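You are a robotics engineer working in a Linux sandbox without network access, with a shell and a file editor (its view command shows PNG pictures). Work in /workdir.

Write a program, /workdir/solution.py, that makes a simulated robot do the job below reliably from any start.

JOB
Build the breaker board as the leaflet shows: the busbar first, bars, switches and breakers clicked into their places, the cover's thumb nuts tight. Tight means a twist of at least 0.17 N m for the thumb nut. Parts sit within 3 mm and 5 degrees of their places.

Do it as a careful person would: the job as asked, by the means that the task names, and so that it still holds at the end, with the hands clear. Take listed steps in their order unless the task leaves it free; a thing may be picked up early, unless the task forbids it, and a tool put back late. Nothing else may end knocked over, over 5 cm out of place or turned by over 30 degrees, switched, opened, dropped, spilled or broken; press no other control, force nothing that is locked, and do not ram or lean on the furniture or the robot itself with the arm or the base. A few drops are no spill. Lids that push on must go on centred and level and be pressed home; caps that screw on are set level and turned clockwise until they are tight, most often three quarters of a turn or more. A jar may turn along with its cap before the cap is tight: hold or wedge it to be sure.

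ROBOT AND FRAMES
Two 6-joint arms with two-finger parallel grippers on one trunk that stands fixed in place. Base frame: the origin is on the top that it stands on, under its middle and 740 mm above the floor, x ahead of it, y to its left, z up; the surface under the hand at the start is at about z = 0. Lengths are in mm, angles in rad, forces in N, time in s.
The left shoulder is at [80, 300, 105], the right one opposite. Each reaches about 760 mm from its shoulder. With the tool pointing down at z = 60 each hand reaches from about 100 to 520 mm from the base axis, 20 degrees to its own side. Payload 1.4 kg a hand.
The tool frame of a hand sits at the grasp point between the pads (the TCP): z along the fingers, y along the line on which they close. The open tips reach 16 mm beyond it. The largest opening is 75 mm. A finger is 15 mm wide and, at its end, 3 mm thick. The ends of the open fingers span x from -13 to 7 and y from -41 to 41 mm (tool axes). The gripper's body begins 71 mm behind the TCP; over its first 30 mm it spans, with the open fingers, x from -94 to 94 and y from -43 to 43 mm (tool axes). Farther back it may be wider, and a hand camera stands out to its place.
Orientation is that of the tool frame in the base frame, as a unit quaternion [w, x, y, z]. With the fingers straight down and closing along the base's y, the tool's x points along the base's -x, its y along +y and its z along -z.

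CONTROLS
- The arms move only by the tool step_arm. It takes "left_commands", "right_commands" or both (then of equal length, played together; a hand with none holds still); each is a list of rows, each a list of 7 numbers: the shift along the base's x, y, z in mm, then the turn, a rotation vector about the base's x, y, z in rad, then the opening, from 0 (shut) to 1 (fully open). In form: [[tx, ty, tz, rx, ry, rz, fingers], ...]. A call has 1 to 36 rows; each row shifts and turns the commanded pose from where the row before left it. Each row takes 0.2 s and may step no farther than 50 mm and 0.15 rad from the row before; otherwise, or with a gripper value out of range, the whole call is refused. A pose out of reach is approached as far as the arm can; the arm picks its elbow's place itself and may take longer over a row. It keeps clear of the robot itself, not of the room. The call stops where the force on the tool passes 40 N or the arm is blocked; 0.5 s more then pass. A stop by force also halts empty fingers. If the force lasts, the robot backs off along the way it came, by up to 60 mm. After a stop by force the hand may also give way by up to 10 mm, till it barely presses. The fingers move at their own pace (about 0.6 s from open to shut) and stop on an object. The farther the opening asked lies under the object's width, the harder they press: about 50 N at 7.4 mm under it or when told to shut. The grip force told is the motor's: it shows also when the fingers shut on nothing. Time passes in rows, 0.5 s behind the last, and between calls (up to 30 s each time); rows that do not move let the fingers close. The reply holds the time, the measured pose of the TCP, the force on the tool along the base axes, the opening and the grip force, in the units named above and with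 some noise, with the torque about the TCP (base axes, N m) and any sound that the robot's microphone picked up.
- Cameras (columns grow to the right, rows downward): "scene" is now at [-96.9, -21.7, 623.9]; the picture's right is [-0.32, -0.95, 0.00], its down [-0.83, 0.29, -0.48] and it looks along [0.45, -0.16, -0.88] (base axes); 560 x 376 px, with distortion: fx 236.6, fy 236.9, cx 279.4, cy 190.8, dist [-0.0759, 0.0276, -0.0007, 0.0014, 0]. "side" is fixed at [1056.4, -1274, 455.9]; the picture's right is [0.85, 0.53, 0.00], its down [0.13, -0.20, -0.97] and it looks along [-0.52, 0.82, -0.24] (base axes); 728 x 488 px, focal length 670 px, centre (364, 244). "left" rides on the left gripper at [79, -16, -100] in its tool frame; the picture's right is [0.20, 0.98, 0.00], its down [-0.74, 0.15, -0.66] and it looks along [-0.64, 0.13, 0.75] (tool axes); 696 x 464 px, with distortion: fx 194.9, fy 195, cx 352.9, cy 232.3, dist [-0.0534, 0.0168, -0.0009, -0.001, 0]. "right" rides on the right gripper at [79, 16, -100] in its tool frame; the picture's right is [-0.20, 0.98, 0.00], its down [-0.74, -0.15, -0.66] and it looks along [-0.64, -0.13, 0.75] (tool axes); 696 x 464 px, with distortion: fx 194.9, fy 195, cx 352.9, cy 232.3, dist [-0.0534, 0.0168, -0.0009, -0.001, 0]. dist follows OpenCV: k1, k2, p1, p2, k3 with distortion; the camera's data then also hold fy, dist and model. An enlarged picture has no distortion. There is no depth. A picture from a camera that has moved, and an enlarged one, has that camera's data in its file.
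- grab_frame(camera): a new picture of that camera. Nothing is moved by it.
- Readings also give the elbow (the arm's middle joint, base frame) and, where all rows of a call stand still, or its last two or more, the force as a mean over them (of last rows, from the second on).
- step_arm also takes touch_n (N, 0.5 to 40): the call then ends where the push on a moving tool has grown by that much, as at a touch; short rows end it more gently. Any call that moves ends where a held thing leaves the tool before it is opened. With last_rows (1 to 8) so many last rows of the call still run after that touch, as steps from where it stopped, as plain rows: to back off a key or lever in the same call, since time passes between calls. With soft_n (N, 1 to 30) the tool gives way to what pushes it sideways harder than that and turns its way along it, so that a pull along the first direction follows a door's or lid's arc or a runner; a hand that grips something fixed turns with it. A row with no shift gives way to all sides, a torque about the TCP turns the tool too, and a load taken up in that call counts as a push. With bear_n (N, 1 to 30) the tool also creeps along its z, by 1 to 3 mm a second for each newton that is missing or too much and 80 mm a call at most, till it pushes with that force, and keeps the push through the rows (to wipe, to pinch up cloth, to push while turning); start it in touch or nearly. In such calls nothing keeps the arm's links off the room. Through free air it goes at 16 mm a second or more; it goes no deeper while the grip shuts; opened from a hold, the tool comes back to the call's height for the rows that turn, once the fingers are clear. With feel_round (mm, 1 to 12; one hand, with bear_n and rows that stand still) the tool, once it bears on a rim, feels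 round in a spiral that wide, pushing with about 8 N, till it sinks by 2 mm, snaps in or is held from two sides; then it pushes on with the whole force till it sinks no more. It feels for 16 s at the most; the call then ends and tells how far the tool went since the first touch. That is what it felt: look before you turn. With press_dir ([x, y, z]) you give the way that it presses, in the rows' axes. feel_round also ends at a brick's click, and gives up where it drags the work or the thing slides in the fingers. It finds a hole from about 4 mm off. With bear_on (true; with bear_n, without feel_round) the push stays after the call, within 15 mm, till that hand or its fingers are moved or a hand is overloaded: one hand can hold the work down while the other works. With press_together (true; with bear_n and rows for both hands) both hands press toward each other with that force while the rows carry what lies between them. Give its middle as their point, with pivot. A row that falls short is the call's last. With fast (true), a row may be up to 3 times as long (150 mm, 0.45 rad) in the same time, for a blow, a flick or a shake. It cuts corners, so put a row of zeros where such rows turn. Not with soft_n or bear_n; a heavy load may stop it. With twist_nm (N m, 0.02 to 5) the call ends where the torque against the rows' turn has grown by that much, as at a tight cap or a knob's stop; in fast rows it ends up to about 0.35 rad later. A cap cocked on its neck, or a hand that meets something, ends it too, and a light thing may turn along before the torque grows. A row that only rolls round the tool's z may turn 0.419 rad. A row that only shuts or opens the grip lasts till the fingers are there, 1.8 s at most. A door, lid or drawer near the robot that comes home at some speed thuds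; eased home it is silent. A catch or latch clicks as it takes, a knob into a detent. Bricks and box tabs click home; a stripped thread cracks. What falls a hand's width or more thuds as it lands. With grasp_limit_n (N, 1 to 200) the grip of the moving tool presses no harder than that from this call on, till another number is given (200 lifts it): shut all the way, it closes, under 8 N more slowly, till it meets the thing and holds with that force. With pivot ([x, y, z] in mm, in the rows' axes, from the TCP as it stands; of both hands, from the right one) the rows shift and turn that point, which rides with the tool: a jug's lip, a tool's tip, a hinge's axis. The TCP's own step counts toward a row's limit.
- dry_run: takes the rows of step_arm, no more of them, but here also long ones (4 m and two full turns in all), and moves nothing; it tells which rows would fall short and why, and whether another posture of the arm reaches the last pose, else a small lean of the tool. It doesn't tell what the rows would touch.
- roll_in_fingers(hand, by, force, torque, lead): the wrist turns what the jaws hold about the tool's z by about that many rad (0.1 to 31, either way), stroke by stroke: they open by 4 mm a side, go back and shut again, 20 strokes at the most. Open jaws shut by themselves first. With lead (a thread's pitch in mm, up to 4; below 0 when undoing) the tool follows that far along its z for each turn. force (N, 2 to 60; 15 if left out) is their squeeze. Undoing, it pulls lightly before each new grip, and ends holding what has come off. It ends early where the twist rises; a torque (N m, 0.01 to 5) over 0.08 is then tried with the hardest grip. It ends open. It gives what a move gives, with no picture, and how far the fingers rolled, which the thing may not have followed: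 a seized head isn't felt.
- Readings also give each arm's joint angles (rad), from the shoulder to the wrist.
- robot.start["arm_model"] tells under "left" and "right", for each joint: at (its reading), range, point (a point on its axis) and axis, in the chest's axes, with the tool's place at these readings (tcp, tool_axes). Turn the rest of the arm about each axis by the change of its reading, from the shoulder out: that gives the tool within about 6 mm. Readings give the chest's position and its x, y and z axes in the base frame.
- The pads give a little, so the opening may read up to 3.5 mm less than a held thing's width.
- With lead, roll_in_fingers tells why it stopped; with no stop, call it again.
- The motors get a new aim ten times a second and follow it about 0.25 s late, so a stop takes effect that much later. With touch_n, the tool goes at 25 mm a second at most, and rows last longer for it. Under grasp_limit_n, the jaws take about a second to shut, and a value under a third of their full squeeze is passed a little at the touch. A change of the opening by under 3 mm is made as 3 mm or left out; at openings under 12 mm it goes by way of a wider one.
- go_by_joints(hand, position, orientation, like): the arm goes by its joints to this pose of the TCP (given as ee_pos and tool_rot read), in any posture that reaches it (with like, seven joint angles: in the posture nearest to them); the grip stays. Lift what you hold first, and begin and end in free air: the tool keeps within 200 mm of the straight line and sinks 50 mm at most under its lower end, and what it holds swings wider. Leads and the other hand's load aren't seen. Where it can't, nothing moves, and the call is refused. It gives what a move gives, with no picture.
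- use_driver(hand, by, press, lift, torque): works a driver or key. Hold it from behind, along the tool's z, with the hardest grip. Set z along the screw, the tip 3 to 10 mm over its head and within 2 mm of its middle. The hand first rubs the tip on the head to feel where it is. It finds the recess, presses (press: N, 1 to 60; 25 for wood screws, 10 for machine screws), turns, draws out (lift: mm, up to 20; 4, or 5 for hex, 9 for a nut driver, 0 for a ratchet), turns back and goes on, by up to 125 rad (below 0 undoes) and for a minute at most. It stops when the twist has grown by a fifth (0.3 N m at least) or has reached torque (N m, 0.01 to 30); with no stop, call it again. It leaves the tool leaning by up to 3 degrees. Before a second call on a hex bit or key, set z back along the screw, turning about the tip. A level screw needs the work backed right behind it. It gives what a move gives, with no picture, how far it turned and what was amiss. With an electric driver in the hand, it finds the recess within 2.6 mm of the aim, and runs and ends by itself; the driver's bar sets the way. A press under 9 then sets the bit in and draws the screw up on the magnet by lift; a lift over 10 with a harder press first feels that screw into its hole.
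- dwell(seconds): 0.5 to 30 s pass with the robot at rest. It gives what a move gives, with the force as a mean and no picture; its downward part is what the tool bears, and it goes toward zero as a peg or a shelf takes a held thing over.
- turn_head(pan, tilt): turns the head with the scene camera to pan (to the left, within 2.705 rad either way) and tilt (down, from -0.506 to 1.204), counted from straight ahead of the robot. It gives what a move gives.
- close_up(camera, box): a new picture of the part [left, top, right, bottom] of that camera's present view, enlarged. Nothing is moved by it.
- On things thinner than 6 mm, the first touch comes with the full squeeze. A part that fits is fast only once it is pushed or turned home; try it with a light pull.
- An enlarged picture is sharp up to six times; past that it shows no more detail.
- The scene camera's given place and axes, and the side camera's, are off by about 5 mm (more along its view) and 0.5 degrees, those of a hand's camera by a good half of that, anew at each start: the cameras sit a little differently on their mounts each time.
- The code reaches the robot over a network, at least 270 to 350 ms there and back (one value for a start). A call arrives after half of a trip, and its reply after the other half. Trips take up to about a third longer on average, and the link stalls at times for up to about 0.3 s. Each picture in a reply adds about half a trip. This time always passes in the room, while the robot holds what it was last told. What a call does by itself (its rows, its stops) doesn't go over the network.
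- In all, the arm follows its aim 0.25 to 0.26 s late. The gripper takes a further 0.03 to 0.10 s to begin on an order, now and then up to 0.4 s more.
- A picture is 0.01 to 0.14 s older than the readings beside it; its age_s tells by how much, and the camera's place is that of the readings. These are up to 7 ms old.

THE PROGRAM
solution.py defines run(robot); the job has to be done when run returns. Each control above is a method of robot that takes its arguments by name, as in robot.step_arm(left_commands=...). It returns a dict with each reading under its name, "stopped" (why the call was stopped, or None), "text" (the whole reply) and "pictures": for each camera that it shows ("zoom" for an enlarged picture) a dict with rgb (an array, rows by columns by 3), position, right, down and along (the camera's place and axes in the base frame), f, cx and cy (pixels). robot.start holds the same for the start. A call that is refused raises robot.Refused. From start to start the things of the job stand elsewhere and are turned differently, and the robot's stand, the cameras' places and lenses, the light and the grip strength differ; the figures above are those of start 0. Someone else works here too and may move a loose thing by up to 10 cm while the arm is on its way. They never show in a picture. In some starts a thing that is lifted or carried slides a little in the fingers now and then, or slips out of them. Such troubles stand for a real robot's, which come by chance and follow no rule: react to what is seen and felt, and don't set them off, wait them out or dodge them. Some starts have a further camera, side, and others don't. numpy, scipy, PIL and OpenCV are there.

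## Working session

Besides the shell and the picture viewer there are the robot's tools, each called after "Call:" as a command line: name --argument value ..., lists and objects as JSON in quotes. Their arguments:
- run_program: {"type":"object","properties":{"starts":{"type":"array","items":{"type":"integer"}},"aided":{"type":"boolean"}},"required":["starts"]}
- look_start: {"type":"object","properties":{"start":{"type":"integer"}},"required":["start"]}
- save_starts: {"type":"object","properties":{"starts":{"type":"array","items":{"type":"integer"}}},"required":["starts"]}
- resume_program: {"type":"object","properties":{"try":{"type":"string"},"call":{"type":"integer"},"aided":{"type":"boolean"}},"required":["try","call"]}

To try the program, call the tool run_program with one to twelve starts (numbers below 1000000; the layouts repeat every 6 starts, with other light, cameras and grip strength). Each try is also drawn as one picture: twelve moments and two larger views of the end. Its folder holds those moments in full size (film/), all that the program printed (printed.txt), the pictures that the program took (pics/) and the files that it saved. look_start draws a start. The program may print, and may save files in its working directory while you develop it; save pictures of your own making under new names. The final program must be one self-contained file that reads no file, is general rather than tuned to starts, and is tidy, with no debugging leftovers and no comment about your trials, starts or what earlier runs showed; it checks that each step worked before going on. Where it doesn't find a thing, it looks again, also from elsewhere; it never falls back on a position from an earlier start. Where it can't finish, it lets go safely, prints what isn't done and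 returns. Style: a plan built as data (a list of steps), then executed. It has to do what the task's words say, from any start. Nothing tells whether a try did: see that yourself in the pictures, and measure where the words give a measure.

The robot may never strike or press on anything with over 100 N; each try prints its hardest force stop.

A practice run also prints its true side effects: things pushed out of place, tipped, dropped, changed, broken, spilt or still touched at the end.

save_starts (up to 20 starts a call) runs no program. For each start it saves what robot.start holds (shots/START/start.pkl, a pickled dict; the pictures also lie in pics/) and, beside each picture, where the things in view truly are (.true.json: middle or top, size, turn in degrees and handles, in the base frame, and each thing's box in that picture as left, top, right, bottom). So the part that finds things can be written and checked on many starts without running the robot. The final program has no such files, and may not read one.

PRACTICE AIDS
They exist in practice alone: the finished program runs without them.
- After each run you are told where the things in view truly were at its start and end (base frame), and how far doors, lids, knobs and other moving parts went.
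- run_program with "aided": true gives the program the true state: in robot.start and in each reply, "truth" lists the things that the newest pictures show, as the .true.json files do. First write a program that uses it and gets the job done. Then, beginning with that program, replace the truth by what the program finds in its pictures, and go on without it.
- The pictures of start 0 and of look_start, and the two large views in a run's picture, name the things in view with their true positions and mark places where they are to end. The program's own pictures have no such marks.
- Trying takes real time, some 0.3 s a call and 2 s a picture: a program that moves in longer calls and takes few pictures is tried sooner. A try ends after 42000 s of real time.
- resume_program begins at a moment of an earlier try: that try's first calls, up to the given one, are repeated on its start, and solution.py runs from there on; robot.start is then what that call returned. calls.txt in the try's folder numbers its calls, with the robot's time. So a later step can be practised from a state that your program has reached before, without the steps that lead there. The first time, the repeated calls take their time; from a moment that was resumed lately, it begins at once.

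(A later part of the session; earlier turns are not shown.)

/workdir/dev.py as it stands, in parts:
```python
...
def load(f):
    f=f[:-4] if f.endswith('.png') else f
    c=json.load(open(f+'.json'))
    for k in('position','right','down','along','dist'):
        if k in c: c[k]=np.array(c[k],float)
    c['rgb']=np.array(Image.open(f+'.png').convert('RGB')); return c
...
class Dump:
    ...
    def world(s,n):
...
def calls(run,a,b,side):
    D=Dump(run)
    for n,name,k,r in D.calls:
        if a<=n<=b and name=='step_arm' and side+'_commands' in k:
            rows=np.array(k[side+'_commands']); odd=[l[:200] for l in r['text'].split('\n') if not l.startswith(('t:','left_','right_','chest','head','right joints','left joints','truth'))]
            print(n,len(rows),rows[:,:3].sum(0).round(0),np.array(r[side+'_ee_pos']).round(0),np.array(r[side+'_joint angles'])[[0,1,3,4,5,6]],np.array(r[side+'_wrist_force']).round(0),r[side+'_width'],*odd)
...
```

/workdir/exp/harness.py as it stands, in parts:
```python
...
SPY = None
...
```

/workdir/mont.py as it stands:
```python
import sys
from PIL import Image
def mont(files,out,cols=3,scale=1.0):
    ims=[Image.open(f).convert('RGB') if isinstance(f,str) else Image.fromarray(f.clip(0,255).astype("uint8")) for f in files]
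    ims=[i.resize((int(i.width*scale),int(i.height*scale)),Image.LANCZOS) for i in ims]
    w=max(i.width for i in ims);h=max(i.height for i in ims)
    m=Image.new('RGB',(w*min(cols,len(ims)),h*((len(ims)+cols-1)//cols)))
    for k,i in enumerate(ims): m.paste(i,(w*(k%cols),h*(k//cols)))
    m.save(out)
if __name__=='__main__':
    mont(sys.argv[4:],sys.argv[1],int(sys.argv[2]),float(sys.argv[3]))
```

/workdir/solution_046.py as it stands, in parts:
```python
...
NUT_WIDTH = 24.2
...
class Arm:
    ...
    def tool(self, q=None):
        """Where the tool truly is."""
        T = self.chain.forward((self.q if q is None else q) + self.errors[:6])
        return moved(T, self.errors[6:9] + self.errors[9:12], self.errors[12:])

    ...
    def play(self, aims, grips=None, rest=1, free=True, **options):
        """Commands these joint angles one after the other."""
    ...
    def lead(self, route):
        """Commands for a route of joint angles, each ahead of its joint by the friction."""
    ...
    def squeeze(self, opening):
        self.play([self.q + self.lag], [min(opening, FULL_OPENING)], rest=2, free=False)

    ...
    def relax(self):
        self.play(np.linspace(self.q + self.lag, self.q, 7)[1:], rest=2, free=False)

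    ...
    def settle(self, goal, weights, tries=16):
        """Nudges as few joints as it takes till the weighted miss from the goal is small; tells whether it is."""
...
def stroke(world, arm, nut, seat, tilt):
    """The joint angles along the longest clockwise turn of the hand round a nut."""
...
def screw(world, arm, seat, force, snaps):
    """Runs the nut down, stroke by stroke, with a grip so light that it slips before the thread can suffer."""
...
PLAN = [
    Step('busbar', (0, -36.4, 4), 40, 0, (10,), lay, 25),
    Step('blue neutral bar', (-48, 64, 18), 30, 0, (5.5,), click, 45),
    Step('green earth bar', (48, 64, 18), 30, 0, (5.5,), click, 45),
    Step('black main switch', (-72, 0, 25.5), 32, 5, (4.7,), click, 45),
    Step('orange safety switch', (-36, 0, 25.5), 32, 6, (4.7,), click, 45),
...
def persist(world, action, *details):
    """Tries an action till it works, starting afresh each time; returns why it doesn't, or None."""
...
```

```bash
cd /workdir && cat dev.py | head -60 && ls runs/047_start112 && grep -n -E "turned|twist|STEP 1[23]|grip|thumb nut \[(294|526)" runs/047_start112/log.txt | sed -E 's/\{.*//' | tail -75 | cut -c1-150
```

```text
exec(open('/workdir/src/a_geom.py').read())
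import json,pickle,glob
from PIL import Image
from mont import mont
np.set_printoptions(precision=2,suppress=True,linewidth=170)
def load(f):
    f=f[:-4] if f.endswith('.png') else f
    c=json.load(open(f+'.json'))
    for k in('position','right','down','along','dist'):
        if k in c: c[k]=np.array(c[k],float)
    c['rgb']=np.array(Image.open(f+'.png').convert('RGB')); return c
def pic(run,n): return load(glob.glob(f'/workdir/runs/{run}/pics/{n:03d}_*.png')[0])
def campose(c): return pose(np.array([c['right'],c['down'],c['along']]).T,c['position'])
def back(c,u,z):
    d=c['along']+c['right']*(u[0]-c['cx'])/c['f']+c['down']*(u[1]-c['cy'])/c['f']
    return c['position']+d*(z-c['position'][2])/d[2]
def rectify(c,T,xr,yr,s=4,grid=10):
    X,Y=np.meshgrid(np.arange(xr[0],xr[1],1/s),np.arange(yr[1],yr[0],-1/s))
    P=apply(inv(campose(c))@T,np.stack([X,Y,0*X],-1))
    im=cv2.remap(c['rgb'],(c['f']*P[...,0]/P[...,2]+c['cx']-.5).astype('f4'),(c['f']*P[...,1]/P[...,2]+c['cy']-.5).astype('f4'),cv2.INTER_CUBIC)
    return im
def gridded(im,xr,yr,s=4,grid=10):
    im=im.copy()
    for x in range(-(-xr[0]//grid)*grid,xr[1],grid):
        for y in range(-(-yr[0]//grid)*grid,yr[1],grid):
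            cv2.circle(im,(int((x-xr[0])*s),int((yr[1]-y)*s)),1,(255,0,0),-1)
        if x%(2*grid)==0: cv2.putText(im,str(x),(int((x-xr[0])*s)-10,12),0,.4,(255,255,0))
    for y in range(-(-yr[0]//grid)*grid,yr[1],grid):
        if y%(2*grid)==0: cv2.putText(im,str(y),(0,int((yr[1]-y)*s)+4),0,.4,(255,255,0))
    return im
for f in('b_shape','d_view'): exec(open(f'/workdir/src/{f}.py').read())
def draw(view,items,others=(),k=2):
    im=cv2.resize(view.rgb,None,fx=k,fy=k,interpolation=cv2.INTER_CUBIC)
    for shape,T in items:
        e=Edges(view,shape,T,[o for o in list(items)+list(others) if o[1] is not T],most=3000)
        for u in e.pixels: cv2.circle(im,tuple(((u+.5)*k*16-8).astype(int)),12,(255,0,0),-1,cv2.LINE_AA,4)
    return im
def shot(run,n):
    fs=sorted(glob.glob(f'/workdir/runs/{run}/pics/*.png')); out=[]
    for f in fs:
        k=int(f.split('/')[-1][:3])
        if k==n: out.append(View(load(f)))
        elif k>n and out:
            if 'zoom' not in f: break
            v=View(load(f))
            if np.linalg.norm(v.T[:3,3]-out[0].T[:3,3])<1: v.T=out[0].T; out.append(v)
    return out
def bundle(make,P,free,shots,Ts,spacing=2.037,iters=(7,5,4,4,3),others=None,prior=2.):
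    P=dict(P); Ts=list(Ts); n=len(free)
    for reach in iters:
        S=Shape(make(P),spacing); Sd=[Shape(make({**P,k:P[k]+1e-4}),spacing) for k in free]
        A=np.eye(n)/prior**2; b=np.zeros(n); sc=[]
        for i,vs in enumerate(shots):
            oth=others[i] if others else ()
            f=fit_pose(vs,S,Ts[i],doubt(10,5),oth,reaches=(reach,),most=2500); T=Ts[i]=f.T; sc.append(f.score)
            H=np.zeros((6+n,6+n)); g=np.zeros(6+n)
            for v in vs:
                e=Edges(v,S,T,oth,2500)
                if len(e)<5: continue
                pl,me=e.candidates(reach); sig=np.hypot(.6,.2*e.scale*reach/3)
calls.txt
dump.pkl
film
film.png
log.txt
pics
printed.txt
solution.py
1003:[1213]     twist [ 35. -22.  29.] [-1.5 -1.1 -0.1]
1004:[1214]     twist [ 34. -17.  27.] [-1.5 -0.8 -0.1]
1005:[1218]   grip 23.8 [-1.2  0.4 22.5]
1006:[1219]       truth thumb nut [294.0, -127.0, 86.0] -5.0 
1008:[1219]   turned 25.5 [-0.6  1.7  1.8] [ -1. -11. -26.] [-0.2 -0.4 22.4]
1009:[1220]     twist [ 0.  0. 10.] [0.5 1.6 2.2]
1010:[1221]     twist [ 2. 29. 33.] [1.3 1.1 2.3]
1011:[1275]       truth thumb nut [294.0, -127.0, 86.0] -6.0 
1012:[1316]       truth thumb nut [294.0, -127.0, 86.0] -7.0 
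1013:[1335]       truth thumb nut [294.0, -127.0, 86.0] -8.0 
1018:[1372] STEP 13 thumb nut t=2303
1034:[1388]       truth thumb nut [526.0, -186.0, 97.0] -61.0 
1040:[1392]       truth thumb nut [526.0, -185.0, 105.0] -62.0 
1042:[1394]       truth thumb nut [526.0, -184.0, 104.0] -62.0 
1047:[1398]       truth thumb nut [526.0, -184.0, 99.0] -62.0 
1049:[1401]       truth thumb nut [526.0, -184.0, 90.0] -62.0 
1055:[1412]   grip 24.2 [-0.9 -7.6 20.8]
1056:[1413]       truth thumb nut [526.0, -184.0, 90.0] 160.0 
1057:[1413]   turned 2.4 [-3.4 -2.1 -0.6] [-2. 10.  6.] [-4.   6.7 20.3]
1058:[1417]   grip 23.8 [-1.  -6.5 20.8]
1059:[1418]       truth thumb nut [526.0, -184.0, 90.0] 22.0 
1060:[1418]   turned 4.8 [-2.7 -0.9 -0.4] [-13.  38.   7.] [-3.8  5.8 20.2]
1061:[1421]   grip 24.2 [-1.  -7.6 20.5]
1062:[1422]       truth thumb nut [526.0, -184.0, 89.0] -115.0 
1063:[1422]   turned 7.2 [-4.3 -1.6 -0.1] [-8. 10.  5.] [-4.2  6.3 20.3]
1064:[1425]   grip 23.7 [-1.1 -7.7 20.6]
1065:[1426]       truth thumb nut [526.0, -184.0, 89.0] 108.0 
1066:[1426]   turned 9.6 [-3.1 -1.3 -0.5] [ 2. 28.  6.] [-4.2  6.6 20. ]
1067:[1427]       truth thumb nut [526.0, -184.0, 89.0] 109.0 
1068:[1429]   grip 24.2 [-1.  -8.2 20.8]
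1069:[1430]       truth thumb nut [526.0, -184.0, 88.0] -28.0 
1070:[1430]   turned 12.0 [-2.4 -1.8 -0.7] [-14.  36.   7.] [-4.7  6.8 20.7]
1071:[1433]   grip 24.0 [-1.3 -8.5 21.1]
1072:[1434]       truth thumb nut [526.0, -184.0, 88.0] -165.0 
1073:[1434]   turned 14.4 [-2.1 -1.2  0.1] [-7. 21.  5.] [-4.7  6.9 20.6]
1074:[1438]   grip 24.0 [-1.5 -8.7 20.5]
1075:[1439]       truth thumb nut [526.0, -184.0, 88.0] 57.0 
1076:[1439]   turned 16.8 [-1.8 -1.3  0.1] [-15.  44.   5.] [-5.1  7.3 19.9]
1077:[1440]       truth thumb nut [526.0, -184.0, 88.0] 55.0 
1078:[1442]   grip 24.2 [-1.2 -8.6 18.9]
1079:[1443]       truth thumb nut [526.0, -184.0, 87.0] -82.0 
1080:[1443]   turned 19.2 [-2.3 -1.1 -0.2] [-15.  32.   6.] [-4.9  7.4 18.3]
1081:[1446]   grip 23.7 [-1.2 -7.5 20.7]
1082:[1447]       truth thumb nut [526.0, -184.0, 87.0] 140.0 
1083:[1447]   turned 21.6 [-2.9 -2.2 -0.7] [-7. 29.  7.] [-3.9  6.5 20.3]
1084:[1450]   grip 24.2 [-1.1 -6.7 21.2]
1085:[1451]       truth thumb nut [526.0, -184.0, 86.0] 3.0 
1086:[1451]   turned 24.0 [-2.5 -0.9 -0.4] [-14.  36.   8.] [-4.   6.2 20.9]
1087:[1452]       truth thumb nut [526.0, -184.0, 86.0] 2.0 
1088:[1454]   grip 24.0 [-0.8 -7.8 20.5]
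1089:[1455]       truth thumb nut [526.0, -184.0, 86.0] -69.0 
1091:[1455]   turned 25.3 [-0.6 -0.2 -0.1] [  5.  -7. -29.] [-6.9 -1.1 20.1]
1092:[1456]     twist [-19.  12.  10.] [0.7 1.2 0.6]
1093:[1457]     twist [-16. -10.  28.] [-0.   1.4  0.2]
1094:[1458]     twist [-22.   3.  26.] [0.1 1.3 0.7]
1095:[1459]       truth thumb nut [526.0, -184.0, 86.0] -70.0 
1096:[1459]     twist [-26.   0.  23.] [-0.1  1.9  0.7]
1097:[1460]     twist [-23.   1.  29.] [-0.5  1.7  0.2]
1098:[1461]     twist [-25. -18.  28.] [-0.4  2.4  0.8]
1099:[1462]       truth thumb nut [526.0, -184.0, 86.0] -71.0 
1100:[1464]   grip 24.0 [-0.7 -6.9 20.9]
1101:[1465]       truth thumb nut [526.0, -184.0, 86.0] -74.0 
1103:[1465]   turned 25.6 [-3.7  0.3 -1.1] [  8.  -3. -34.] [-1.1 -6.3 21. ]
1104:[1466]     twist [ 4. 14. 16.] [-3.6  1.2 -2.6]
1105:[1467]     twist [-17. -23.  20.] [-1.7  1.3 -1.2]
1106:[1468]     twist [ -6. -31.  30.] [-4.   1.1 -2.6]
1107:[1469]       truth thumb nut [526.0, -184.0, 86.0] -75.0 
1108:[1469]     twist [ -7. -35.  26.] [-2.5  1.4 -1. ]
1109:[1470]     twist [  2. -36.  25.] [-1.2  1.1 -0.2]
1110:[1471]     twist [  2. -29.  39.] [ 0.3  1.6 -0. ]
1111:[1512]       truth thumb nut [526.0, -184.0, 86.0] -76.0 
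1112:[1538]       truth thumb nut [526.0, -184.0, 86.0] -77.0 
1113:[1562]       truth thumb nut [526.0, -184.0, 86.0] -78.0 
1114:[1582]       truth thumb nut [526.0, -184.0, 86.0] -79.0 
1115:[1603]       truth thumb nut [526.0, -184.0, 86.0] -80.0 
```

```bash
cd /workdir && cat > nutlook.py <<'E'
import pickle,sys,glob,numpy as np
from scipy.spatial.transform import Rotation as R
np.set_printoptions(precision=2,suppress=True,linewidth=200)
d=pickle.load(open(glob.glob(f'runs/{sys.argv[1]}*/dump.pkl')[0],'rb'))
a,b=int(sys.argv[2]),int(sys.argv[3]); side='right'
for n,name,k,r in d['calls']:
    if not a<=n<=b or side+'_torque' not in r or name=='grab_frame' and len(sys.argv)<5: continue
    rows=np.array(k.get(side+'_commands',[[0]*7]))
    w,x,y,z=r[side+'_tool_rot']; M=R.from_quat([x,y,z,w]).as_matrix()
    nut=[u['yaw'] for u in r.get('truth') or [] if u['name']=='thumb nut' and u['centre'][2]>60 and np.linalg.norm(np.array(u['centre'][:2])-r[side+'_ee_pos'][:2])<60]
    print(n,name[:5],f"t={r['t']:.1f}",f'cmd rz {np.degrees(rows[:,5].sum()):6.1f}',f'yaw {np.degrees(np.arctan2(M[1,1],M[0,1])):6.1f}','j6',f"{np.degrees(r[side+'_joint angles'][-1]):.1f}",'tq',np.array(r[side+'_torque']),'F',np.array(r[side+'_wrist_force']),'w',r[side+'_width'],r[side+'_finger_force'],nut,r.get('stopped') or '')
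E
python3 nutlook.py 047_start112 1450 1510; python3 - <<'E'
import pickle
d=pickle.load(open('/workdir/runs/047_start112/dump.pkl','rb'))
for n,name,k,r in d['calls']:
    if n in (1455,1457,1480): print(n,name,'\n'.join(l for l in r['text'].split('\n') if not l.startswith(('left','truth','chest','head'))),'\n')
E
```

```text
1450 step_ t=2518.8 cmd rz    0.0 yaw  175.6 j6 -75.5 tq [-0.09 -0.36 -0.04] F [-3.5  1.  -0.3] w 24.2 25.8 [140.0] 
1451 step_ t=2525.0 cmd rz -138.5 yaw   38.8 j6 68.7 tq [-0.14  0.36  0.08] F [-2.5 -0.9 -0.4] w 24.2 25.9 [3.0] 
1452 step_ t=2526.7 cmd rz    0.0 yaw   37.6 j6 70.0 tq [-0.02  0.02  0.02] F [-4.5 -1.9 -1.3] w 41.9 0.1 [2.0] 
1453 step_ t=2532.7 cmd rz  138.6 yaw  175.3 j6 -75.3 tq [-0.03 -0.02 -0.04] F [-4.8 -0.7 -1.5] w 41.9 0.0 [2.0] 
1454 step_ t=2534.3 cmd rz    0.0 yaw  175.6 j6 -75.8 tq [-0.08 -0.18 -0.04] F [-4.4  0.1  0.9] w 24.0 25.6 [2.0] 
1455 step_ t=2538.2 cmd rz -138.6 yaw  102.9 j6 0.5 tq [ 0.05 -0.07 -0.29] F [-0.6 -0.2 -0.1] w 23.8 25.2 [-69.0] stopped in row 14 (right hand): the torque grew by the amount asked; the commanded pose is now the measured one
1456 step_ t=2539.8 cmd rz   -4.5 yaw  102.8 j6 0.4 tq [-0.19  0.12  0.1 ] F [1.3 1.3 1.3] w 23.8 25.0 [-69.0] 
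1457 step_ t=2541.4 cmd rz   -2.0 yaw  102.0 j6 1.3 tq [-0.16 -0.1   0.28] F [0.  1.4 0.8] w 23.8 24.8 [-69.0] 
1458 step_ t=2543.1 cmd rz   -0.9 yaw  101.1 j6 2.1 tq [-0.22  0.03  0.26] F [1.  1.8 0.4] w 23.8 24.9 [-69.0] 
1459 step_ t=2544.7 cmd rz   -1.0 yaw  100.5 j6 2.7 tq [-0.26  0.    0.23] F [ 0.   2.6 -0.7] w 23.8 24.4 [-70.0] 
1460 step_ t=2546.4 cmd rz   -1.2 yaw   99.7 j6 3.6 tq [-0.23  0.01  0.29] F [0.1 2.5 0.3] w 23.7 24.4 [-70.0] 
1461 step_ t=2548.0 cmd rz   -0.8 yaw   99.0 j6 4.2 tq [-0.25 -0.18  0.28] F [0.3 2.6 0.9] w 23.7 24.2 [-70.0] 
1462 step_ t=2549.7 cmd rz    0.0 yaw   96.4 j6 5.9 tq [ 0.02 -0.01  0.04] F [ 0.7  0.1 -1. ] w 41.8 0.1 [-71.0] 
1463 step_ t=2553.7 cmd rz   83.1 yaw  177.4 j6 -77.7 tq [-0.03 -0.02 -0.03] F [-4.6 -0.2 -1.8] w 41.8 0.2 [-71.0] 
1464 step_ t=2555.4 cmd rz    0.0 yaw  178.0 j6 -78.3 tq [-0.09 -0.15 -0.05] F [-4.8  0.4 -0.2] w 24.0 25.9 [-71.0] 
1465 step_ t=2556.8 cmd rz -140.7 yaw  174.9 j6 -74.7 tq [ 0.08 -0.03 -0.34] F [-3.7  0.3 -1.1] w 24.0 25.6 [-74.0] stopped in row 3 (right hand): the torque grew by the amount asked; the commanded pose is now the measured one
1466 step_ t=2558.4 cmd rz   -3.9 yaw  174.9 j6 -74.7 tq [0.04 0.14 0.16] F [-3.3  1.2 -1.9] w 23.8 25.7 [-74.0] 
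1467 step_ t=2560.1 cmd rz   -1.3 yaw  174.5 j6 -74.5 tq [-0.17 -0.23  0.2 ] F [-1.4  2.2 -0.7] w 23.8 25.3 [-74.0] 
1468 step_ t=2561.7 cmd rz   -1.1 yaw  174.2 j6 -74.0 tq [-0.06 -0.31  0.3 ] F [-4.8  1.1 -3.1] w 23.8 25.2 [-74.0] 
1469 step_ t=2563.3 cmd rz   -0.6 yaw  173.5 j6 -73.3 tq [-0.07 -0.35  0.26] F [-1.8  1.8  0.1] w 23.8 25.6 [-75.0] 
1470 step_ t=2565.0 cmd rz   -0.8 yaw  173.0 j6 -72.8 tq [ 0.02 -0.36  0.25] F [-1.4  1.4 -0.7] w 24.0 25.7 [-75.0] 
1471 step_ t=2566.6 cmd rz   -0.9 yaw  172.5 j6 -72.1 tq [ 0.02 -0.29  0.39] F [1.3 1.7 1. ] w 24.2 25.8 [-75.0] 
1472 step_ t=2569.1 cmd rz    6.2 yaw  173.4 j6 -73.1 tq [-0.03  0.15 -0.18] F [-4.5  0.6 -2.5] w 24.2 26.3 [-75.0] 
1474 step_ t=2571.4 cmd rz    0.0 yaw  174.3 j6 -74.1 tq [-0.02 -0.01 -0.05] F [-1.3 -1.1 -1.1] w 34.1 0.0 [-75.0] 
1475 step_ t=2573.9 cmd rz    1.8 yaw  176.0 j6 -76.1 tq [-0.02 -0.02  0.  ] F [-3.9  0.  -1.3] w 34.1 0.0 [-75.0] 
1476 dwell t=2575.2 cmd rz    0.0 yaw  176.0 j6 -76.1 tq [-0.01 -0.06 -0.01] F [-4.1  0.3 -2.3] w 34.1 0.0 [-75.0] 
1477 dwell t=2576.6 cmd rz    0.0 yaw  176.0 j6 -76.1 tq [-0.01 -0.03 -0.04] F [-3.8  0.3 -2. ] w 34.1 0.1 [-75.0] 
1478 dwell t=2577.9 cmd rz    0.0 yaw  176.0 j6 -76.1 tq [ 0.02 -0.01  0.01] F [-4.6 -0.9 -1.7] w 34.1 0.0 [-75.0] 
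1479 dwell t=2579.2 cmd rz    0.0 yaw  176.0 j6 -76.1 tq [-0.02 -0.04 -0.03] F [-4.2  0.  -0.8] w 34.1 0.1 [-75.0] 
1480 dwell t=2580.5 cmd rz    0.0 yaw  176.1 j6 -76.1 tq [ 0.   -0.02 -0.02] F [-3.6 -1.1 -1.4] w 34.1 0.1 [-75.0] 
1481 step_ t=2582.2 cmd rz    0.0 yaw  176.1 j6 -76.2 tq [-0.01 -0.02 -0.03] F [-2.4  0.3  0. ] w 23.7 52.6 [-75.0] 
1482 step_ t=2583.6 cmd rz   -0.2 yaw  176.1 j6 -76.2 tq [ 0.    0.04 -0.01] F [-2.9  0.2 -0.2] w 23.7 53.0 [-75.0] 
1483 dwell t=2584.9 cmd rz    0.0 yaw  176.1 j6 -76.2 tq [-0.01  0.01 -0.05] F [-2.9  0.1 -0.9] w 23.7 52.6 [-75.0] 
1484 dwell t=2586.3 cmd rz    0.0 yaw  176.1 j6 -76.2 tq [0.02 0.04 0.04] F [-3.   0.1  0.1] w 23.7 52.5 [-75.0] 
1485 dwell t=2587.6 cmd rz    0.0 yaw  176.1 j6 -76.2 tq [-0.02  0.06  0.01] F [-3.1  0.4 -0.6] w 23.7 52.4 [-75.0] 
1486 dwell t=2588.9 cmd rz    0.0 yaw  176.1 j6 -76.3 tq [-0.01  0.02  0.01] F [-2.1 -0.5  0.5] w 23.7 52.7 [-75.0] 
1488 step_ t=2590.8 cmd rz   -0.2 yaw  176.2 j6 -76.2 tq [0.04 0.07 0.09] F [-3.6 -0.7  0. ] w 23.7 52.9 [-75.0] 
1489 dwell t=2592.2 cmd rz    0.0 yaw  176.2 j6 -76.2 tq [0.02 0.   0.1 ] F [-2.6 -1.  -0.1] w 23.7 53.0 [-75.0] 
1490 dwell t=2593.5 cmd rz    0.0 yaw  176.2 j6 -76.2 tq [0.02 0.02 0.09] F [-3.6 -0.3 -0.1] w 23.7 53.1 [-75.0] 
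1491 dwell t=2594.9 cmd rz    0.0 yaw  176.2 j6 -76.2 tq [0.02 0.01 0.1 ] F [-3.8 -0.4  0.6] w 23.7 53.2 [-75.0] 
1492 dwell t=2596.2 cmd rz    0.0 yaw  176.2 j6 -76.2 tq [0.03 0.03 0.09] F [-3.7 -0.7 -0.6] w 23.7 53.0 [-75.0] 
1494 step_ t=2598.1 cmd rz   -0.2 yaw  176.1 j6 -76.2 tq [0.04 0.1  0.11] F [-1.4  0.1  2.2] w 23.7 53.3 [-75.0] 
1495 dwell t=2599.4 cmd rz    0.0 yaw  176.1 j6 -76.2 tq [0.04 0.09 0.07] F [-0.5 -0.5  2.3] w 23.7 53.0 [-75.0] 
1496 dwell t=2600.8 cmd rz    0.0 yaw  176.1 j6 -76.2 tq [0.02 0.07 0.07] F [-1.2 -0.2  3. ] w 23.7 52.8 [-75.0] 
1497 dwell t=2602.1 cmd rz    0.0 yaw  176.1 j6 -76.2 tq [0.03 0.06 0.09] F [-1.  -0.9  2.5] w 23.7 52.8 [-75.0] 
1498 dwell t=2603.5 cmd rz    0.0 yaw  176.1 j6 -76.2 tq [-0.01  0.09  0.1 ] F [-0.3  0.1  2.1] w 23.7 52.9 [-75.0] 
1500 step_ t=2605.4 cmd rz   -0.2 yaw  176.1 j6 -76.2 tq [0.01 0.13 0.11] F [ 2.1 -0.3  4.7] w 23.7 53.0 [-75.0] 
1501 dwell t=2606.8 cmd rz    0.0 yaw  176.1 j6 -76.2 tq [0.02 0.15 0.12] F [2.5 0.4 4.2] w 23.7 52.6 [-75.0] 
1502 dwell t=2608.1 cmd rz    0.0 yaw  176.1 j6 -76.2 tq [0.03 0.09 0.1 ] F [ 2.3 -0.4  4.2] w 23.7 53.1 [-75.0] 
1503 dwell t=2609.4 cmd rz    0.0 yaw  176.1 j6 -76.2 tq [ 0.04 -0.03  0.06] F [-1.1 -0.9  1.7] w 23.7 52.3 [-75.0] 
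1504 dwell t=2610.8 cmd rz    0.0 yaw  176.1 j6 -76.2 tq [0.06 0.   0.1 ] F [-1.5  0.   1.6] w 23.7 53.1 [-75.0] 
1506 step_ t=2612.7 cmd rz   -0.2 yaw  176.1 j6 -76.2 tq [0.03 0.   0.11] F [-0.7  0.4  0.5] w 23.7 52.7 [-75.0] 
1507 dwell t=2614.0 cmd rz    0.0 yaw  176.1 j6 -76.2 tq [0.03 0.09 0.1 ] F [-1.1 -0.6  2. ] w 23.7 52.8 [-75.0] 
1508 dwell t=2615.4 cmd rz    0.0 yaw  176.1 j6 -76.2 tq [ 0.02 -0.1   0.1 ] F [-1.3 -0.1  0.4] w 23.7 52.7 [-75.0] 
1509 dwell t=2616.7 cmd rz    0.0 yaw  176.0 j6 -76.2 tq [ 0.05 -0.01  0.12] F [-1.1 -0.4  1.5] w 23.7 52.6 [-75.0] 
1510 dwell t=2618.1 cmd rz    0.0 yaw  176.0 j6 -76.2 tq [0.1  0.09 0.09] F [-0.7 -0.1  1.8] w 23.7 52.7 [-75.0] 
1455 step_arm t: 2538.2
right_ee_pos: [520.9, -187.0, 94.6]
right_tool_rot: [0.25, -0.113, 0.962, 0.012]
right_wrist_force: [-0.6, -0.2, -0.1]
right_torque: [0.05, -0.07, -0.29]
right_width: 23.8
right_finger_force: 25.2
right_joint angles: [0.255, 0.494, 0.0, 1.361, 0.782, 1.613, 0.009]
right_elbow: [200.0, -263.1, 336.9]
right joints allow a turn about the tool's z of: [2.094, -2.094]
stopped in row 14 (right hand): the torque grew by the amount asked; the commanded pose is now the measured one 

1457 step_arm t: 2541.4
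right_ee_pos: [521.3, -188.6, 94.3]
right_tool_rot: [0.25, -0.105, 0.963, 0.011]
right_wrist_force: [0.0, 1.4, 0.8]
right_mean force: [-0.02, 1.36, 0.2]
right_torque: [-0.16, -0.1, 0.28]
right_width: 23.8
right_finger_force: 24.8
right_joint angles: [0.251, 0.494, 0.0, 1.363, 0.782, 1.62, 0.023]
right_elbow: [201.0, -263.9, 338.0]
right joints allow a turn about the tool's z of: [1.92, -2.094] 

1480 dwell t: 2580.5
right_ee_pos: [529.4, -190.8, 103.8]
right_tool_rot: [0.188, -0.661, 0.706, 0.168]
right_wrist_force: [-3.6, -1.1, -1.4]
right_mean force: [-3.96, -0.01, -1.2]
right_torque: [0.0, -0.02, -0.02]
right_width: 34.1
right_finger_force: 0.1
right_joint angles: [0.143, 0.831, 0.0, 0.737, 1.445, 1.075, -1.328]
right_elbow: [273.0, -268.9, 283.0] 
```

```bash
cd /workdir && cat > exp/nutcurve.py <<'E'

def nut_truth(arm, seat):
    r = SPY.calls[-1][3]
    us = [u for u in r.get('truth') or [] if u['name'] == 'thumb nut' and np.linalg.norm(np.array(u['centre'][:2]) - seat[:2, 3]) < 40]
    return us[0]['yaw'] if us else float('nan')
def screw2(world, arm, seat, force, snaps):
    ok = screw(world, arm, seat, force, snaps)
    y0 = nut_truth(arm, seat)
    arm.squeeze(NUT_WIDTH + 18); arm.relax()
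    nut = next(t for t in world.loose if t.on_board)
    strokes = [stroke(world, arm, nut, seat, tilt) for tilt in (0, 10, 20, 30)]
    route = next(s for s in strokes if len(s) >= max(map(len, strokes)) - 2)
    here = int(np.argmin([np.abs(q - arm.q).max() for q in route])); mid = 7
    arm.play(arm.lead(route[here:mid + 1] if here <= mid else route[here:mid - 1:-1]))
    arm.settle(arm.tool(route[mid]), np.diag([0.5, 0.5, 0.5, 20, 20, 10]), 3)
    arm.squeeze(0)
    at = lambda s: route[int(s)] + (s - int(s)) * (route[int(s) + 1] - route[int(s)])
    print('NUTCURVE left at', y0, 'after regrip', nut_truth(arm, seat), 'grip', SPY.calls[-1][3][arm.side + '_finger_force'], 'route', len(route))
    for name, ss in (('back', np.arange(mid - 0.5, 0.9, -0.5)), ('forth', np.arange(1.5, len(route) - 1.1, 0.5))):
        out = []
        for s in ss:
            arm.play(arm.lead([at(s)]), rest=1, free=False)
            r = SPY.calls[-1][3]
            out.append(f"{((y0 - nut_truth(arm, seat) + 180) % 360 - 180):.0f}:{100 * arm.torque[2]:.0f}" + (f"({r.get('heard')})" if r.get('heard') else ''))
        print('  ', name, ' '.join(out))
    arm.relax()
    return ok
PLAN[-2:] = [s._replace(fasten=screw2) for s in PLAN[-2:]]
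def main(world):
    why = persist(world, prepare)
    for step in PLAN[-3:]:
        why = why or persist(world, carry_out, step)
    print('why', why)
E
./mk exp/nutcurve.py
```

```text
(no output)
```

Call:
run_program --starts '[112,115]' --aided true

```text
start 112: the program ran to its end; ended at 351 s after 150 calls; force stops 0; side effects: none; picture: runs/048_start112/film.png
truly, at the start (base frame, mm): comb busbar middle [410.0, -455.0, 10.0], turned -76.0 degrees; breaker board cover middle [675.0, -326.0, 41.0], turned -45.0 degrees; blue neutral bar middle [496.0, -322.0, 10.0], turned -52.0 degrees; green earth bar middle [567.0, -396.0, 10.0], turned -73.0 degrees; black main switch middle [302.0, 95.0, 37.0], turned -63.0 degrees; orange safety switch middle [176.0, -131.0, 37.0], turned -34.0 degrees; red breaker middle [117.0, 18.0, 37.0], turned -65.0 degrees; yellow breaker middle [347.0, 23.0, 37.0], turned -73.0 degrees; yellow breaker middle [67.0, 110.0, 37.0], turned -11.0 degrees; blue breaker middle [97.0, -111.0, 37.0], turned -46.0 degrees; blue breaker middle [166.0, -4.0, 37.0], turned -43.0 degrees; green breaker middle [213.0, 140.0, 37.0], turned -41.0 degrees; thumb nut middle [275.0, -78.0, 9.0], turned -57.0 degrees; thumb nut middle [297.0, -233.0, 9.0], turned -47.0 degrees; torch middle [297.0, 410.0, 22.0], turned -25.0 degrees; leaflet middle [700.0, -44.0, 133.0], turned -47.0 degrees
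truly, at the end (base frame, mm): comb busbar middle [410.0, -455.0, 10.0], turned -76.0 degrees; breaker board cover middle [675.0, -326.0, 41.0], turned -45.0 degrees; blue neutral bar middle [480.0, -356.0, 10.0], turned -35.0 degrees; green earth bar middle [479.0, -418.0, 10.0], turned -43.0 degrees; black main switch middle [302.0, 95.0, 37.0], turned -63.0 degrees; orange safety switch middle [176.0, -131.0, 37.0], turned -34.0 degrees; red breaker middle [117.0, 18.0, 37.0], turned -65.0 degrees; yellow breaker middle [347.0, 23.0, 37.0], turned -73.0 degrees; yellow breaker middle [67.0, 110.0, 37.0], turned -11.0 degrees; blue breaker middle [97.0, -111.0, 37.0], turned -46.0 degrees; blue breaker middle [166.0, -4.0, 37.0], turned -43.0 degrees; green breaker middle [213.0, 140.0, 37.0], turned -41.0 degrees; thumb nut middle [275.0, -78.0, 9.0], turned -57.0 degrees; thumb nut middle [297.0, -233.0, 9.0], turned -47.0 degrees; torch middle [297.0, 410.0, 22.0], turned -25.0 degrees
[70] TROUBLE the cover cannot be grasped
Setback: the cover cannot be grasped.
[84] TROUBLE the cover cannot be grasped
Setback: the cover cannot be grasped.
[95] TROUBLE the cover cannot be grasped
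Setback: the cover cannot be grasped.
[106] TROUBLE the cover cannot be grasped
Setback: the cover cannot be grasped.
[117] TROUBLE the cover cannot be grasped
Setback: the cover cannot be grasped.
[128] TROUBLE the cover cannot be grasped
Setback: the cover cannot be grasped.
[139] TROUBLE the cover cannot be grasped
Setback: the cover cannot be grasped.
[150] TROUBLE the cover cannot be grasped
Setback: the cover cannot be grasped.
why the cover cannot be grasped
calls 150 pics 105 sim 346s real 494s cpu 230s built 0

start 115: the program ran to its end; ended at 1439 s after 784 calls; force stops 0; side effects: none; picture: runs/048_start115/film.png
truly, at the start (base frame, mm): comb busbar middle [339.0, -476.0, 10.0], turned -59.0 degrees; breaker board cover middle [636.0, -340.0, 41.0], turned -42.0 degrees; blue neutral bar middle [468.0, -399.0, 10.0], turned -45.0 degrees; green earth bar middle [534.0, -513.0, 10.0], turned -39.0 degrees; black main switch middle [251.0, 72.0, 37.0], turned -30.0 degrees; orange safety switch middle [128.0, -158.0, 37.0], turned -37.0 degrees; red breaker middle [36.0, -86.0, 37.0], turned -53.0 degrees; yellow breaker middle [200.0, -57.0, 37.0], turned -27.0 degrees; yellow breaker middle [59.0, 113.0, 37.0], turned -73.0 degrees; blue breaker middle [240.0, -100.0, 37.0], turned -28.0 degrees; blue breaker middle [111.0, -2.0, 37.0], turned -29.0 degrees; green breaker middle [184.0, 124.0, 37.0], turned -67.0 degrees; thumb nut middle [266.0, -270.0, 9.0], turned -37.0 degrees; thumb nut middle [320.0, -323.0, 9.0], turned -39.0 degrees; torch middle [262.0, 375.0, 22.0], turned -25.0 degrees; leaflet middle [648.0, -26.0, 133.0], turned -46.0 degrees
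truly, at the end (base frame, mm): comb busbar middle [339.0, -476.0, 10.0], turned -59.0 degrees; breaker board cover middle [375.0, -190.0, 55.0], turned -45.0 degrees; blue neutral bar middle [468.0, -399.0, 10.0], turned -45.0 degrees; green earth bar middle [534.0, -513.0, 10.0], turned -39.0 degrees; black main switch middle [251.0, 72.0, 37.0], turned -30.0 degrees; orange safety switch middle [128.0, -158.0, 37.0], turned -37.0 degrees; red breaker middle [36.0, -86.0, 37.0], turned -53.0 degrees; yellow breaker middle [200.0, -57.0, 37.0], turned -27.0 degrees; yellow breaker middle [59.0, 113.0, 37.0], turned -73.0 degrees; blue breaker middle [240.0, -100.0, 37.0], turned -28.0 degrees; blue breaker middle [111.0, -2.0, 37.0], turned -29.0 degrees; green breaker middle [184.0, 124.0, 37.0], turned -67.0 degrees; thumb nut middle [259.0, -163.0, 86.0], turned -58.0 degrees; thumb nut middle [491.0, -219.0, 86.0], turned 147.0 degrees; torch middle [262.0, 375.0, 22.0], turned -25.0 degrees; leaflet middle [648.0, -26.0, 133.0], turned -46.0 degrees
A nut is tight at 0.33 N m.
NUTCURVE left at 3.0 after regrip 3.0 grip 54.0 route 33
   back 0:3 -1:-36 -2:-47 -4:-60 -7:-56 -10:-54 -13:-54 -16:-44 -19:-40 -22:-35 -26:-35 -29:-32
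   forth -29:26 -28:36 -25:36 -23:44 -20:46 -18:52 -16:52 -13:60 -11:57 -8:64 -6:67 -4:67 -2:55 0:57 1:52 2:52 3:51 4:58 5:67 7:79 9:77 11:88 14:83 16:93 18:94 20:103 22:110 25:108 26:115 28:115 30:109 32:115 34:111 35:103 37:97 38:99 40:104 41:100 42:90 43:50 43:64 44:77 44:81 45:93 46:103 48:107 49:113 50:110 51:113 53:106 54:108 54:103 55:98 56:96 57:93 57:57 58:71 58:83 59:97 60:110 61:102
A nut is tight at 0.35 N m.
NUTCURVE left at -140.0 after regrip -140.0 grip 53.9 route 33
   back 0:-37 -2:-39 -5:-37 -8:-34 -11:-33 -15:-22 -18:-22 -20:-18 -24:-18 -27:-12 -30:-11 -33:-5
   forth -31:8 -28:13 -26:17 -23:19 -20:24 -18:24 -15:30 -12:36 -10:36 -7:40 -5:45 -2:46 0:52 2:54 5:58 7:67 10:69 12:69 14:81 17:84 19:83 20:83 21:85 22:86 24:96 27:100 29:102 31:108 34:114 36:114 38:119 40:118 42:123 44:131 47:135 48:136 50:127 51:128 53:118 54:117 55:107 56:103 57:99 58:54 58:53 59:63 59:79 60:90 61:100 62:107 63:119 65:121 66:111 67:109 68:106 69:107 70:107 71:108 72:103 73:54 73:61
why None
calls 784 pics 92 sim 1438s real 1849s cpu 64s built 3
```

```bash
cd /workdir; grep -v -E "truth|match" runs/048_start112/log.txt | grep -v -E "find (red|yellow|blue b|green b|black|orange|thumb)" | cut -c1-190 | head -40; sed -n 60,140p dev.py | grep -n -A22 "class Dump"
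```

```text
[2] mount right 0.7 [ 79.7  14.2 -98. ]
[2]    travel right [ 219. -599.  122.] height 0 spare 1 margins [22 22]
[5] mount left 0.67 [ 79.4 -20.1 -98.4]
[16] find leaflet [0.44, 0.07]
[16] find board [0.58, 0.12, np.float64(0.07), np.float64(0.03)]
[16] find cover [(0.77, [685.0, -321.0], [0.0, 0.0, 1.0]), (np.float64(0.35), [580.0, 16.0], [0.0, -0.0, 1.0]), (np.float64(0.26), [422.0, -109.0], [0.0, 0.0, 1.0])]
[16] find busbar [(0.55, [419.0, -450.0], [0.0, -0.0, 1.0])]
[16] find blue neutral bar [(0.33, [505.0, -317.0], [0.0, -0.0, 1.0]), (np.float64(0.01), [564.0, 308.0], [-0.0, 0.0, 1.0]), (np.float64(0.01), [665.0, -140.0], [-0.0, 0.0, 1.0])]
[16] find green earth bar [(0.46, [576.0, -391.0], [0.0, -0.0, 1.0]), (np.float64(0.01), [692.0, -159.0], [-0.0, -0.0, 1.0]), (np.float64(0.0), [611.0, 171.0], [0.0, -0.0, 1.0])]
[16]    travel right [ 415. -150.  126.] height 0 spare 1 margins [22 22]
[18] STEP 11 cover t=52
[18] MOVE green earth bar [ 576.  -390.7] right cost 8.9 tip [-3.  0.  7.] tilt 17 lean 12 w 12 [ 490. -410.]
[18]    travel right [ 559. -380.   65.] height 120 spare 1 margins [22. 18.]
[30]   at grasp [ 0.6  0.  -0.1 -0.2 -1.1  0.1] [-0.6 -0.8  0.3]
[34]   in hand [-0.7  0.3 -0.5  5.   1.   0.3] 10.9
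[34]    travel right [ 485. -407.   51.] height 0 spare 0.0 margins [18. 22.]
[41]   put down [-0.8 -2.8  0.1 -0.5  1.  -0.4] [-2.2  0.4  3.5]
[46] MOVE blue neutral bar [ 504.  -317.7] right cost 2.4 tip [-26.   0.   5.] tilt 12 lean 0 w 12 [ 490. -350.]
[46]    travel right [ 480. -288.   65.] height 70 spare 1.0 margins [12. 22.]
[55]   at grasp [ 0.4 -0.2 -0.5  0.3 -0.2 -0. ] [-1.9  0.2 -1.2]
[59]   in hand [ 0.2  0.5 -0.4  0.2  0.4  0.4] 10.9
[59]    travel right [ 466. -333.   49.] height 0 spare 0.0 margins [21. 22.]
[65]   put down [-1.3 -3.2 -1.  -0.6  0.9  0.2] [-1.2  0.6  2.6]
[70] TROUBLE the cover cannot be grasped
[72]    travel right [ 229. -601.  122.] height 0 spare 1 margins [22 22]
[84] find cover [(0.77, [685.0, -321.0], [0.0, 0.0, 1.0]), (np.float64(0.36), [580.0, 16.0], [0.0, -0.0, 1.0]), (np.float64(0.26), [422.0, -109.0], [0.0, 0.0, 1.0])]
[84] find busbar [(0.55, [419.0, -450.0], [0.0, -0.0, 1.0])]
[84] find green earth bar [(0.3, [488.0, -413.0], [-0.0, 0.0, 1.0]), (np.float64(0.01), [692.0, -139.0], [-0.0, -0.0, 1.0]), (np.float64(0.0), [610.0, 172.0], [0.0, -0.0, 1.0])]
[84] find blue neutral bar [(np.float64(0.14), [488.0, -351.0], [-0.0, 0.0, 1.0]), (np.float64(0.02), [647.0, -183.0], [0.0, 0.0, 1.0]), (np.float64(0.01), [567.0, 309.0], [0.0, 0.0, 1.0])]
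[84] STEP 11 cover t=154
[84] TROUBLE the cover cannot be grasped
[95] find cover [(0.77, [685.0, -321.0], [0.0, 0.0, 1.0]), (np.float64(0.36), [580.0, 16.0], [0.0, -0.0, 1.0]), (np.float64(0.27), [422.0, -109.0], [0.0, 0.0, 1.0])]
[95] find busbar [(0.55, [419.0, -450.0], [0.0, -0.0, 1.0])]
[95] find green earth bar [(0.3, [488.0, -413.0], [0.0, -0.0, 1.0]), (np.float64(0.0), [682.0, -184.0], [-0.0, 0.0, 1.0]), (np.float64(0.0), [611.0, 171.0], [-0.0, -0.0, 1.0])]
[95] find blue neutral bar [(np.float64(0.14), [488.0, -351.0], [-0.0, -0.0, 1.0]), (np.float64(0.0), [674.0, -155.0], [-0.0, -0.0, 1.0]), (np.float64(0.0), [753.0, -334.0], [-0.0, -0.0, 1.0
[95] STEP 11 cover t=185
[95] TROUBLE the cover cannot be grasped
[106] find cover [(0.77, [685.0, -321.0], [0.0, 0.0, 1.0]), (np.float64(0.36), [580.0, 16.0], [0.0, -0.0, 1.0]), (np.float64(0.27), [423.0, -109.0], [0.0, 0.0, 1.0])]
[106] find busbar [(0.56, [419.0, -450.0], [0.0, -0.0, 1.0])]
[106] find green earth bar [(0.3, [488.0, -413.0], [-0.0, -0.0, 1.0]), (np.float64(0.0), [611.0, 172.0], [-0.0, -0.0, 1.0]), (np.float64(0.0), [684.0, -184.0], [0.0, 0.0, 1.0])]
63:class Dump:
64-    def __init__(s,run):
65-        s.dir=glob.glob(f'/workdir/runs/{run}*')[0]; s.__dict__.update(pickle.load(open(s.dir+'/dump.pkl','rb')))
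66-        s.files=[f for f in sorted(glob.glob(s.dir+'/pics/*.png'),key=lambda f:int(f.split('/')[-1].split('_')[0])) if not f.split('/')[-1].startswith('000_')][-s.pics:]
67-    def views(s,m): return [View(load(s.files[t-1]),T) for t,T in m['views']]
68-    def shape(s,name,merged):
69-        sh=KINDS[name].shape
70-        return Shape(sh.solids+[x.shifted(p) for n,p in merged for x in KINDS[n].shape.solids],3.0) if name=='board' and merged else sh
71-    def others(s,m): return [(stand_shape(),np.eye(4))]+[(s.shape(n,m['merged']),T) for n,T in m['others']]+[b for side,o,T in m['arms'] for b in((fingers_shape(round(o)),T),(palm_shape(side),T))]
72-    def at(s,n): return [m for m in s.matches if m['n']==n]
73-    def overlay(s,n,which=None,k=1.0):
74-        ims=None
75-        for m in s.at(n):
76-            vs=s.views(m); T=m['fit'][0] if m['fit'] else m['prior']
77-            if ims is None: ims={t:cv2.resize(v.rgb,None,fx=k,fy=k,interpolation=cv2.INTER_CUBIC) for (t,_),v in zip(m['views'],vs)}
78-            for (t,_),v in zip(m['views'],vs):
79-                if t in ims:
80-                    for u in Edges(v,s.shape(m['name'],m['merged']),T,s.others(m),2500).pixels: cv2.circle(ims[t],tuple((((u+.5)*k-.5)*16).astype(int)),10,(0,255,255) if m['name']=='board' else (255,0,255),-1,cv2.LINE_AA,4)
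81-        ims=list(ims.values()); return ims if which is None else [ims[i] for i in which]
```

```bash
cd /workdir && sed -n 141,200p dev.py; cat > t4.py <<'E'
from dev import *
import dev
D=Dump('048_start112'); w=D.world(84)
E
head -30 test_fall.py
```

```text
    def world(s,n):
        class R: start=s.start
        w=World(R,[st.part for st in PLAN]); st=pickle.loads(pickle.dumps(s.states[n])); w.elbow_room=s.elbow_room; w.__dict__.update(st['rest']); things=[]
        for d in st['things']:
            t=Thing(KINDS[d.pop('name')],d['T'],1,1); (w.fixed if d.pop('fixed') else w.loose).append(t); t.__dict__.update(d); things.append(t)
        w.board=next((t for t in w.fixed if t.kind.name=='board'),None); w.board and setattr(w.board,"shape",s.shape("board",st["merged"]))
        for a,d in zip(w.arms,st['arms']):
            i=d.pop('heldi'); a.__dict__.update(d); a.held=None if i is None else things[i]
        return w
def pano2(run):
    fs=sorted(glob.glob(f'/workdir/runs/{run}*/pics/*zoom.png'),key=lambda f:int(f.split('/')[-1].split('_')[0]))[-9:]; v=stitched([load(f) for f in fs]); v.even_out(TABLE_SAMPLES); return v
def calls(run,a,b,side):
    D=Dump(run)
    for n,name,k,r in D.calls:
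        if a<=n<=b and name=='step_arm' and side+'_commands' in k:
            rows=np.array(k[side+'_commands']); odd=[l[:200] for l in r['text'].split('\n') if not l.startswith(('t:','left_','right_','chest','head','right joints','left joints','truth'))]
            print(n,len(rows),rows[:,:3].sum(0).round(0),np.array(r[side+'_ee_pos']).round(0),np.array(r[side+'_joint angles'])[[0,1,3,4,5,6]],np.array(r[side+'_wrist_force']).round(0),r[side+'_width'],*odd)
def pano1(run):
    fs=sorted(glob.glob(f'/workdir/runs/{run}*/pics/*zoom.png'),key=lambda f:int(f.split('/')[-1].split('_')[0]))[2:11]; v=stitched([load(f) for f in fs]); v.even_out(TABLE_SAMPLES); return v
"""kinematic rehearsal of the recovery from a fallen part: python3 test_fall.py first last"""
exec(open('/workdir/dev.py').read())
import sys,time
LOG=[]
def log(*a): LOG.append(' '.join(map(str,a)))
def checkpoint(s): pass
def describe(o):
    G = o.grasp.T; return f'{o.arm.side} cost {o.cost:.1f} tip {apply(G,(0,0,16)).round()} tilt {np.degrees(np.arccos(-G[2,2])):.0f} w {o.grasp.width:.0f}'
FRICTION=FRICTION*0
def play(s,aims,grips=None,rest=1,free=True,**o):
    s.q=np.array(aims[-1]); s.stopped=False; s.force=np.zeros(3); s.lag=np.zeros(6)
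    if grips: s.grip=grips[-1]
    s.opening=s.grip if s.grip>0 else CUR[0].width
    if s.held: s.held.T=s.tool()@s.held.in_hand
Arm.play=play; Arm.snap=lambda s,*a,**k:[None,None]; Arm.settle=lambda s,*a,**k:True; Arm.relax=lambda s:None
Arm.dip=lambda s,d,p=0:s.slide(moved(s.tool(),-(d-3)*UP))
World.sight=lambda *a,**k:True; World.sight_held=lambda *a,**k:True
way_round=lambda *a:1
CUR=[None]; _take=take
def take(w,t,o): CUR[0]=o.grasp; _take(w,t,o)
def install(w,arm,step,seat):
    arm.slide(seat@inv(arm.held.in_hand)); leave_on_board(arm,seat); let_go(arm,TIGHT_PLAY)
look=check_seat=press_home=look_round=lambda *a:None
class R: Refused=KeyError
dumps={}
def case(k):
    rng=np.random.default_rng(k); s=61+k%6+(k%6==5)*0; run=f'040_start{s}'
    if run not in dumps: dumps.clear(); dumps[run]=Dump(run)
    D=dumps[run]; i=int(rng.integers(3,11)); n=int([l for l in open(D.dir+'/log.txt') if f'STEP {i} ' in l][0].split(']')[0][1:])
    w=D.world(n); w.robot=R; w.head=vec(-97,-22,624); w.mishaps=[]; w.blanks=[]
```

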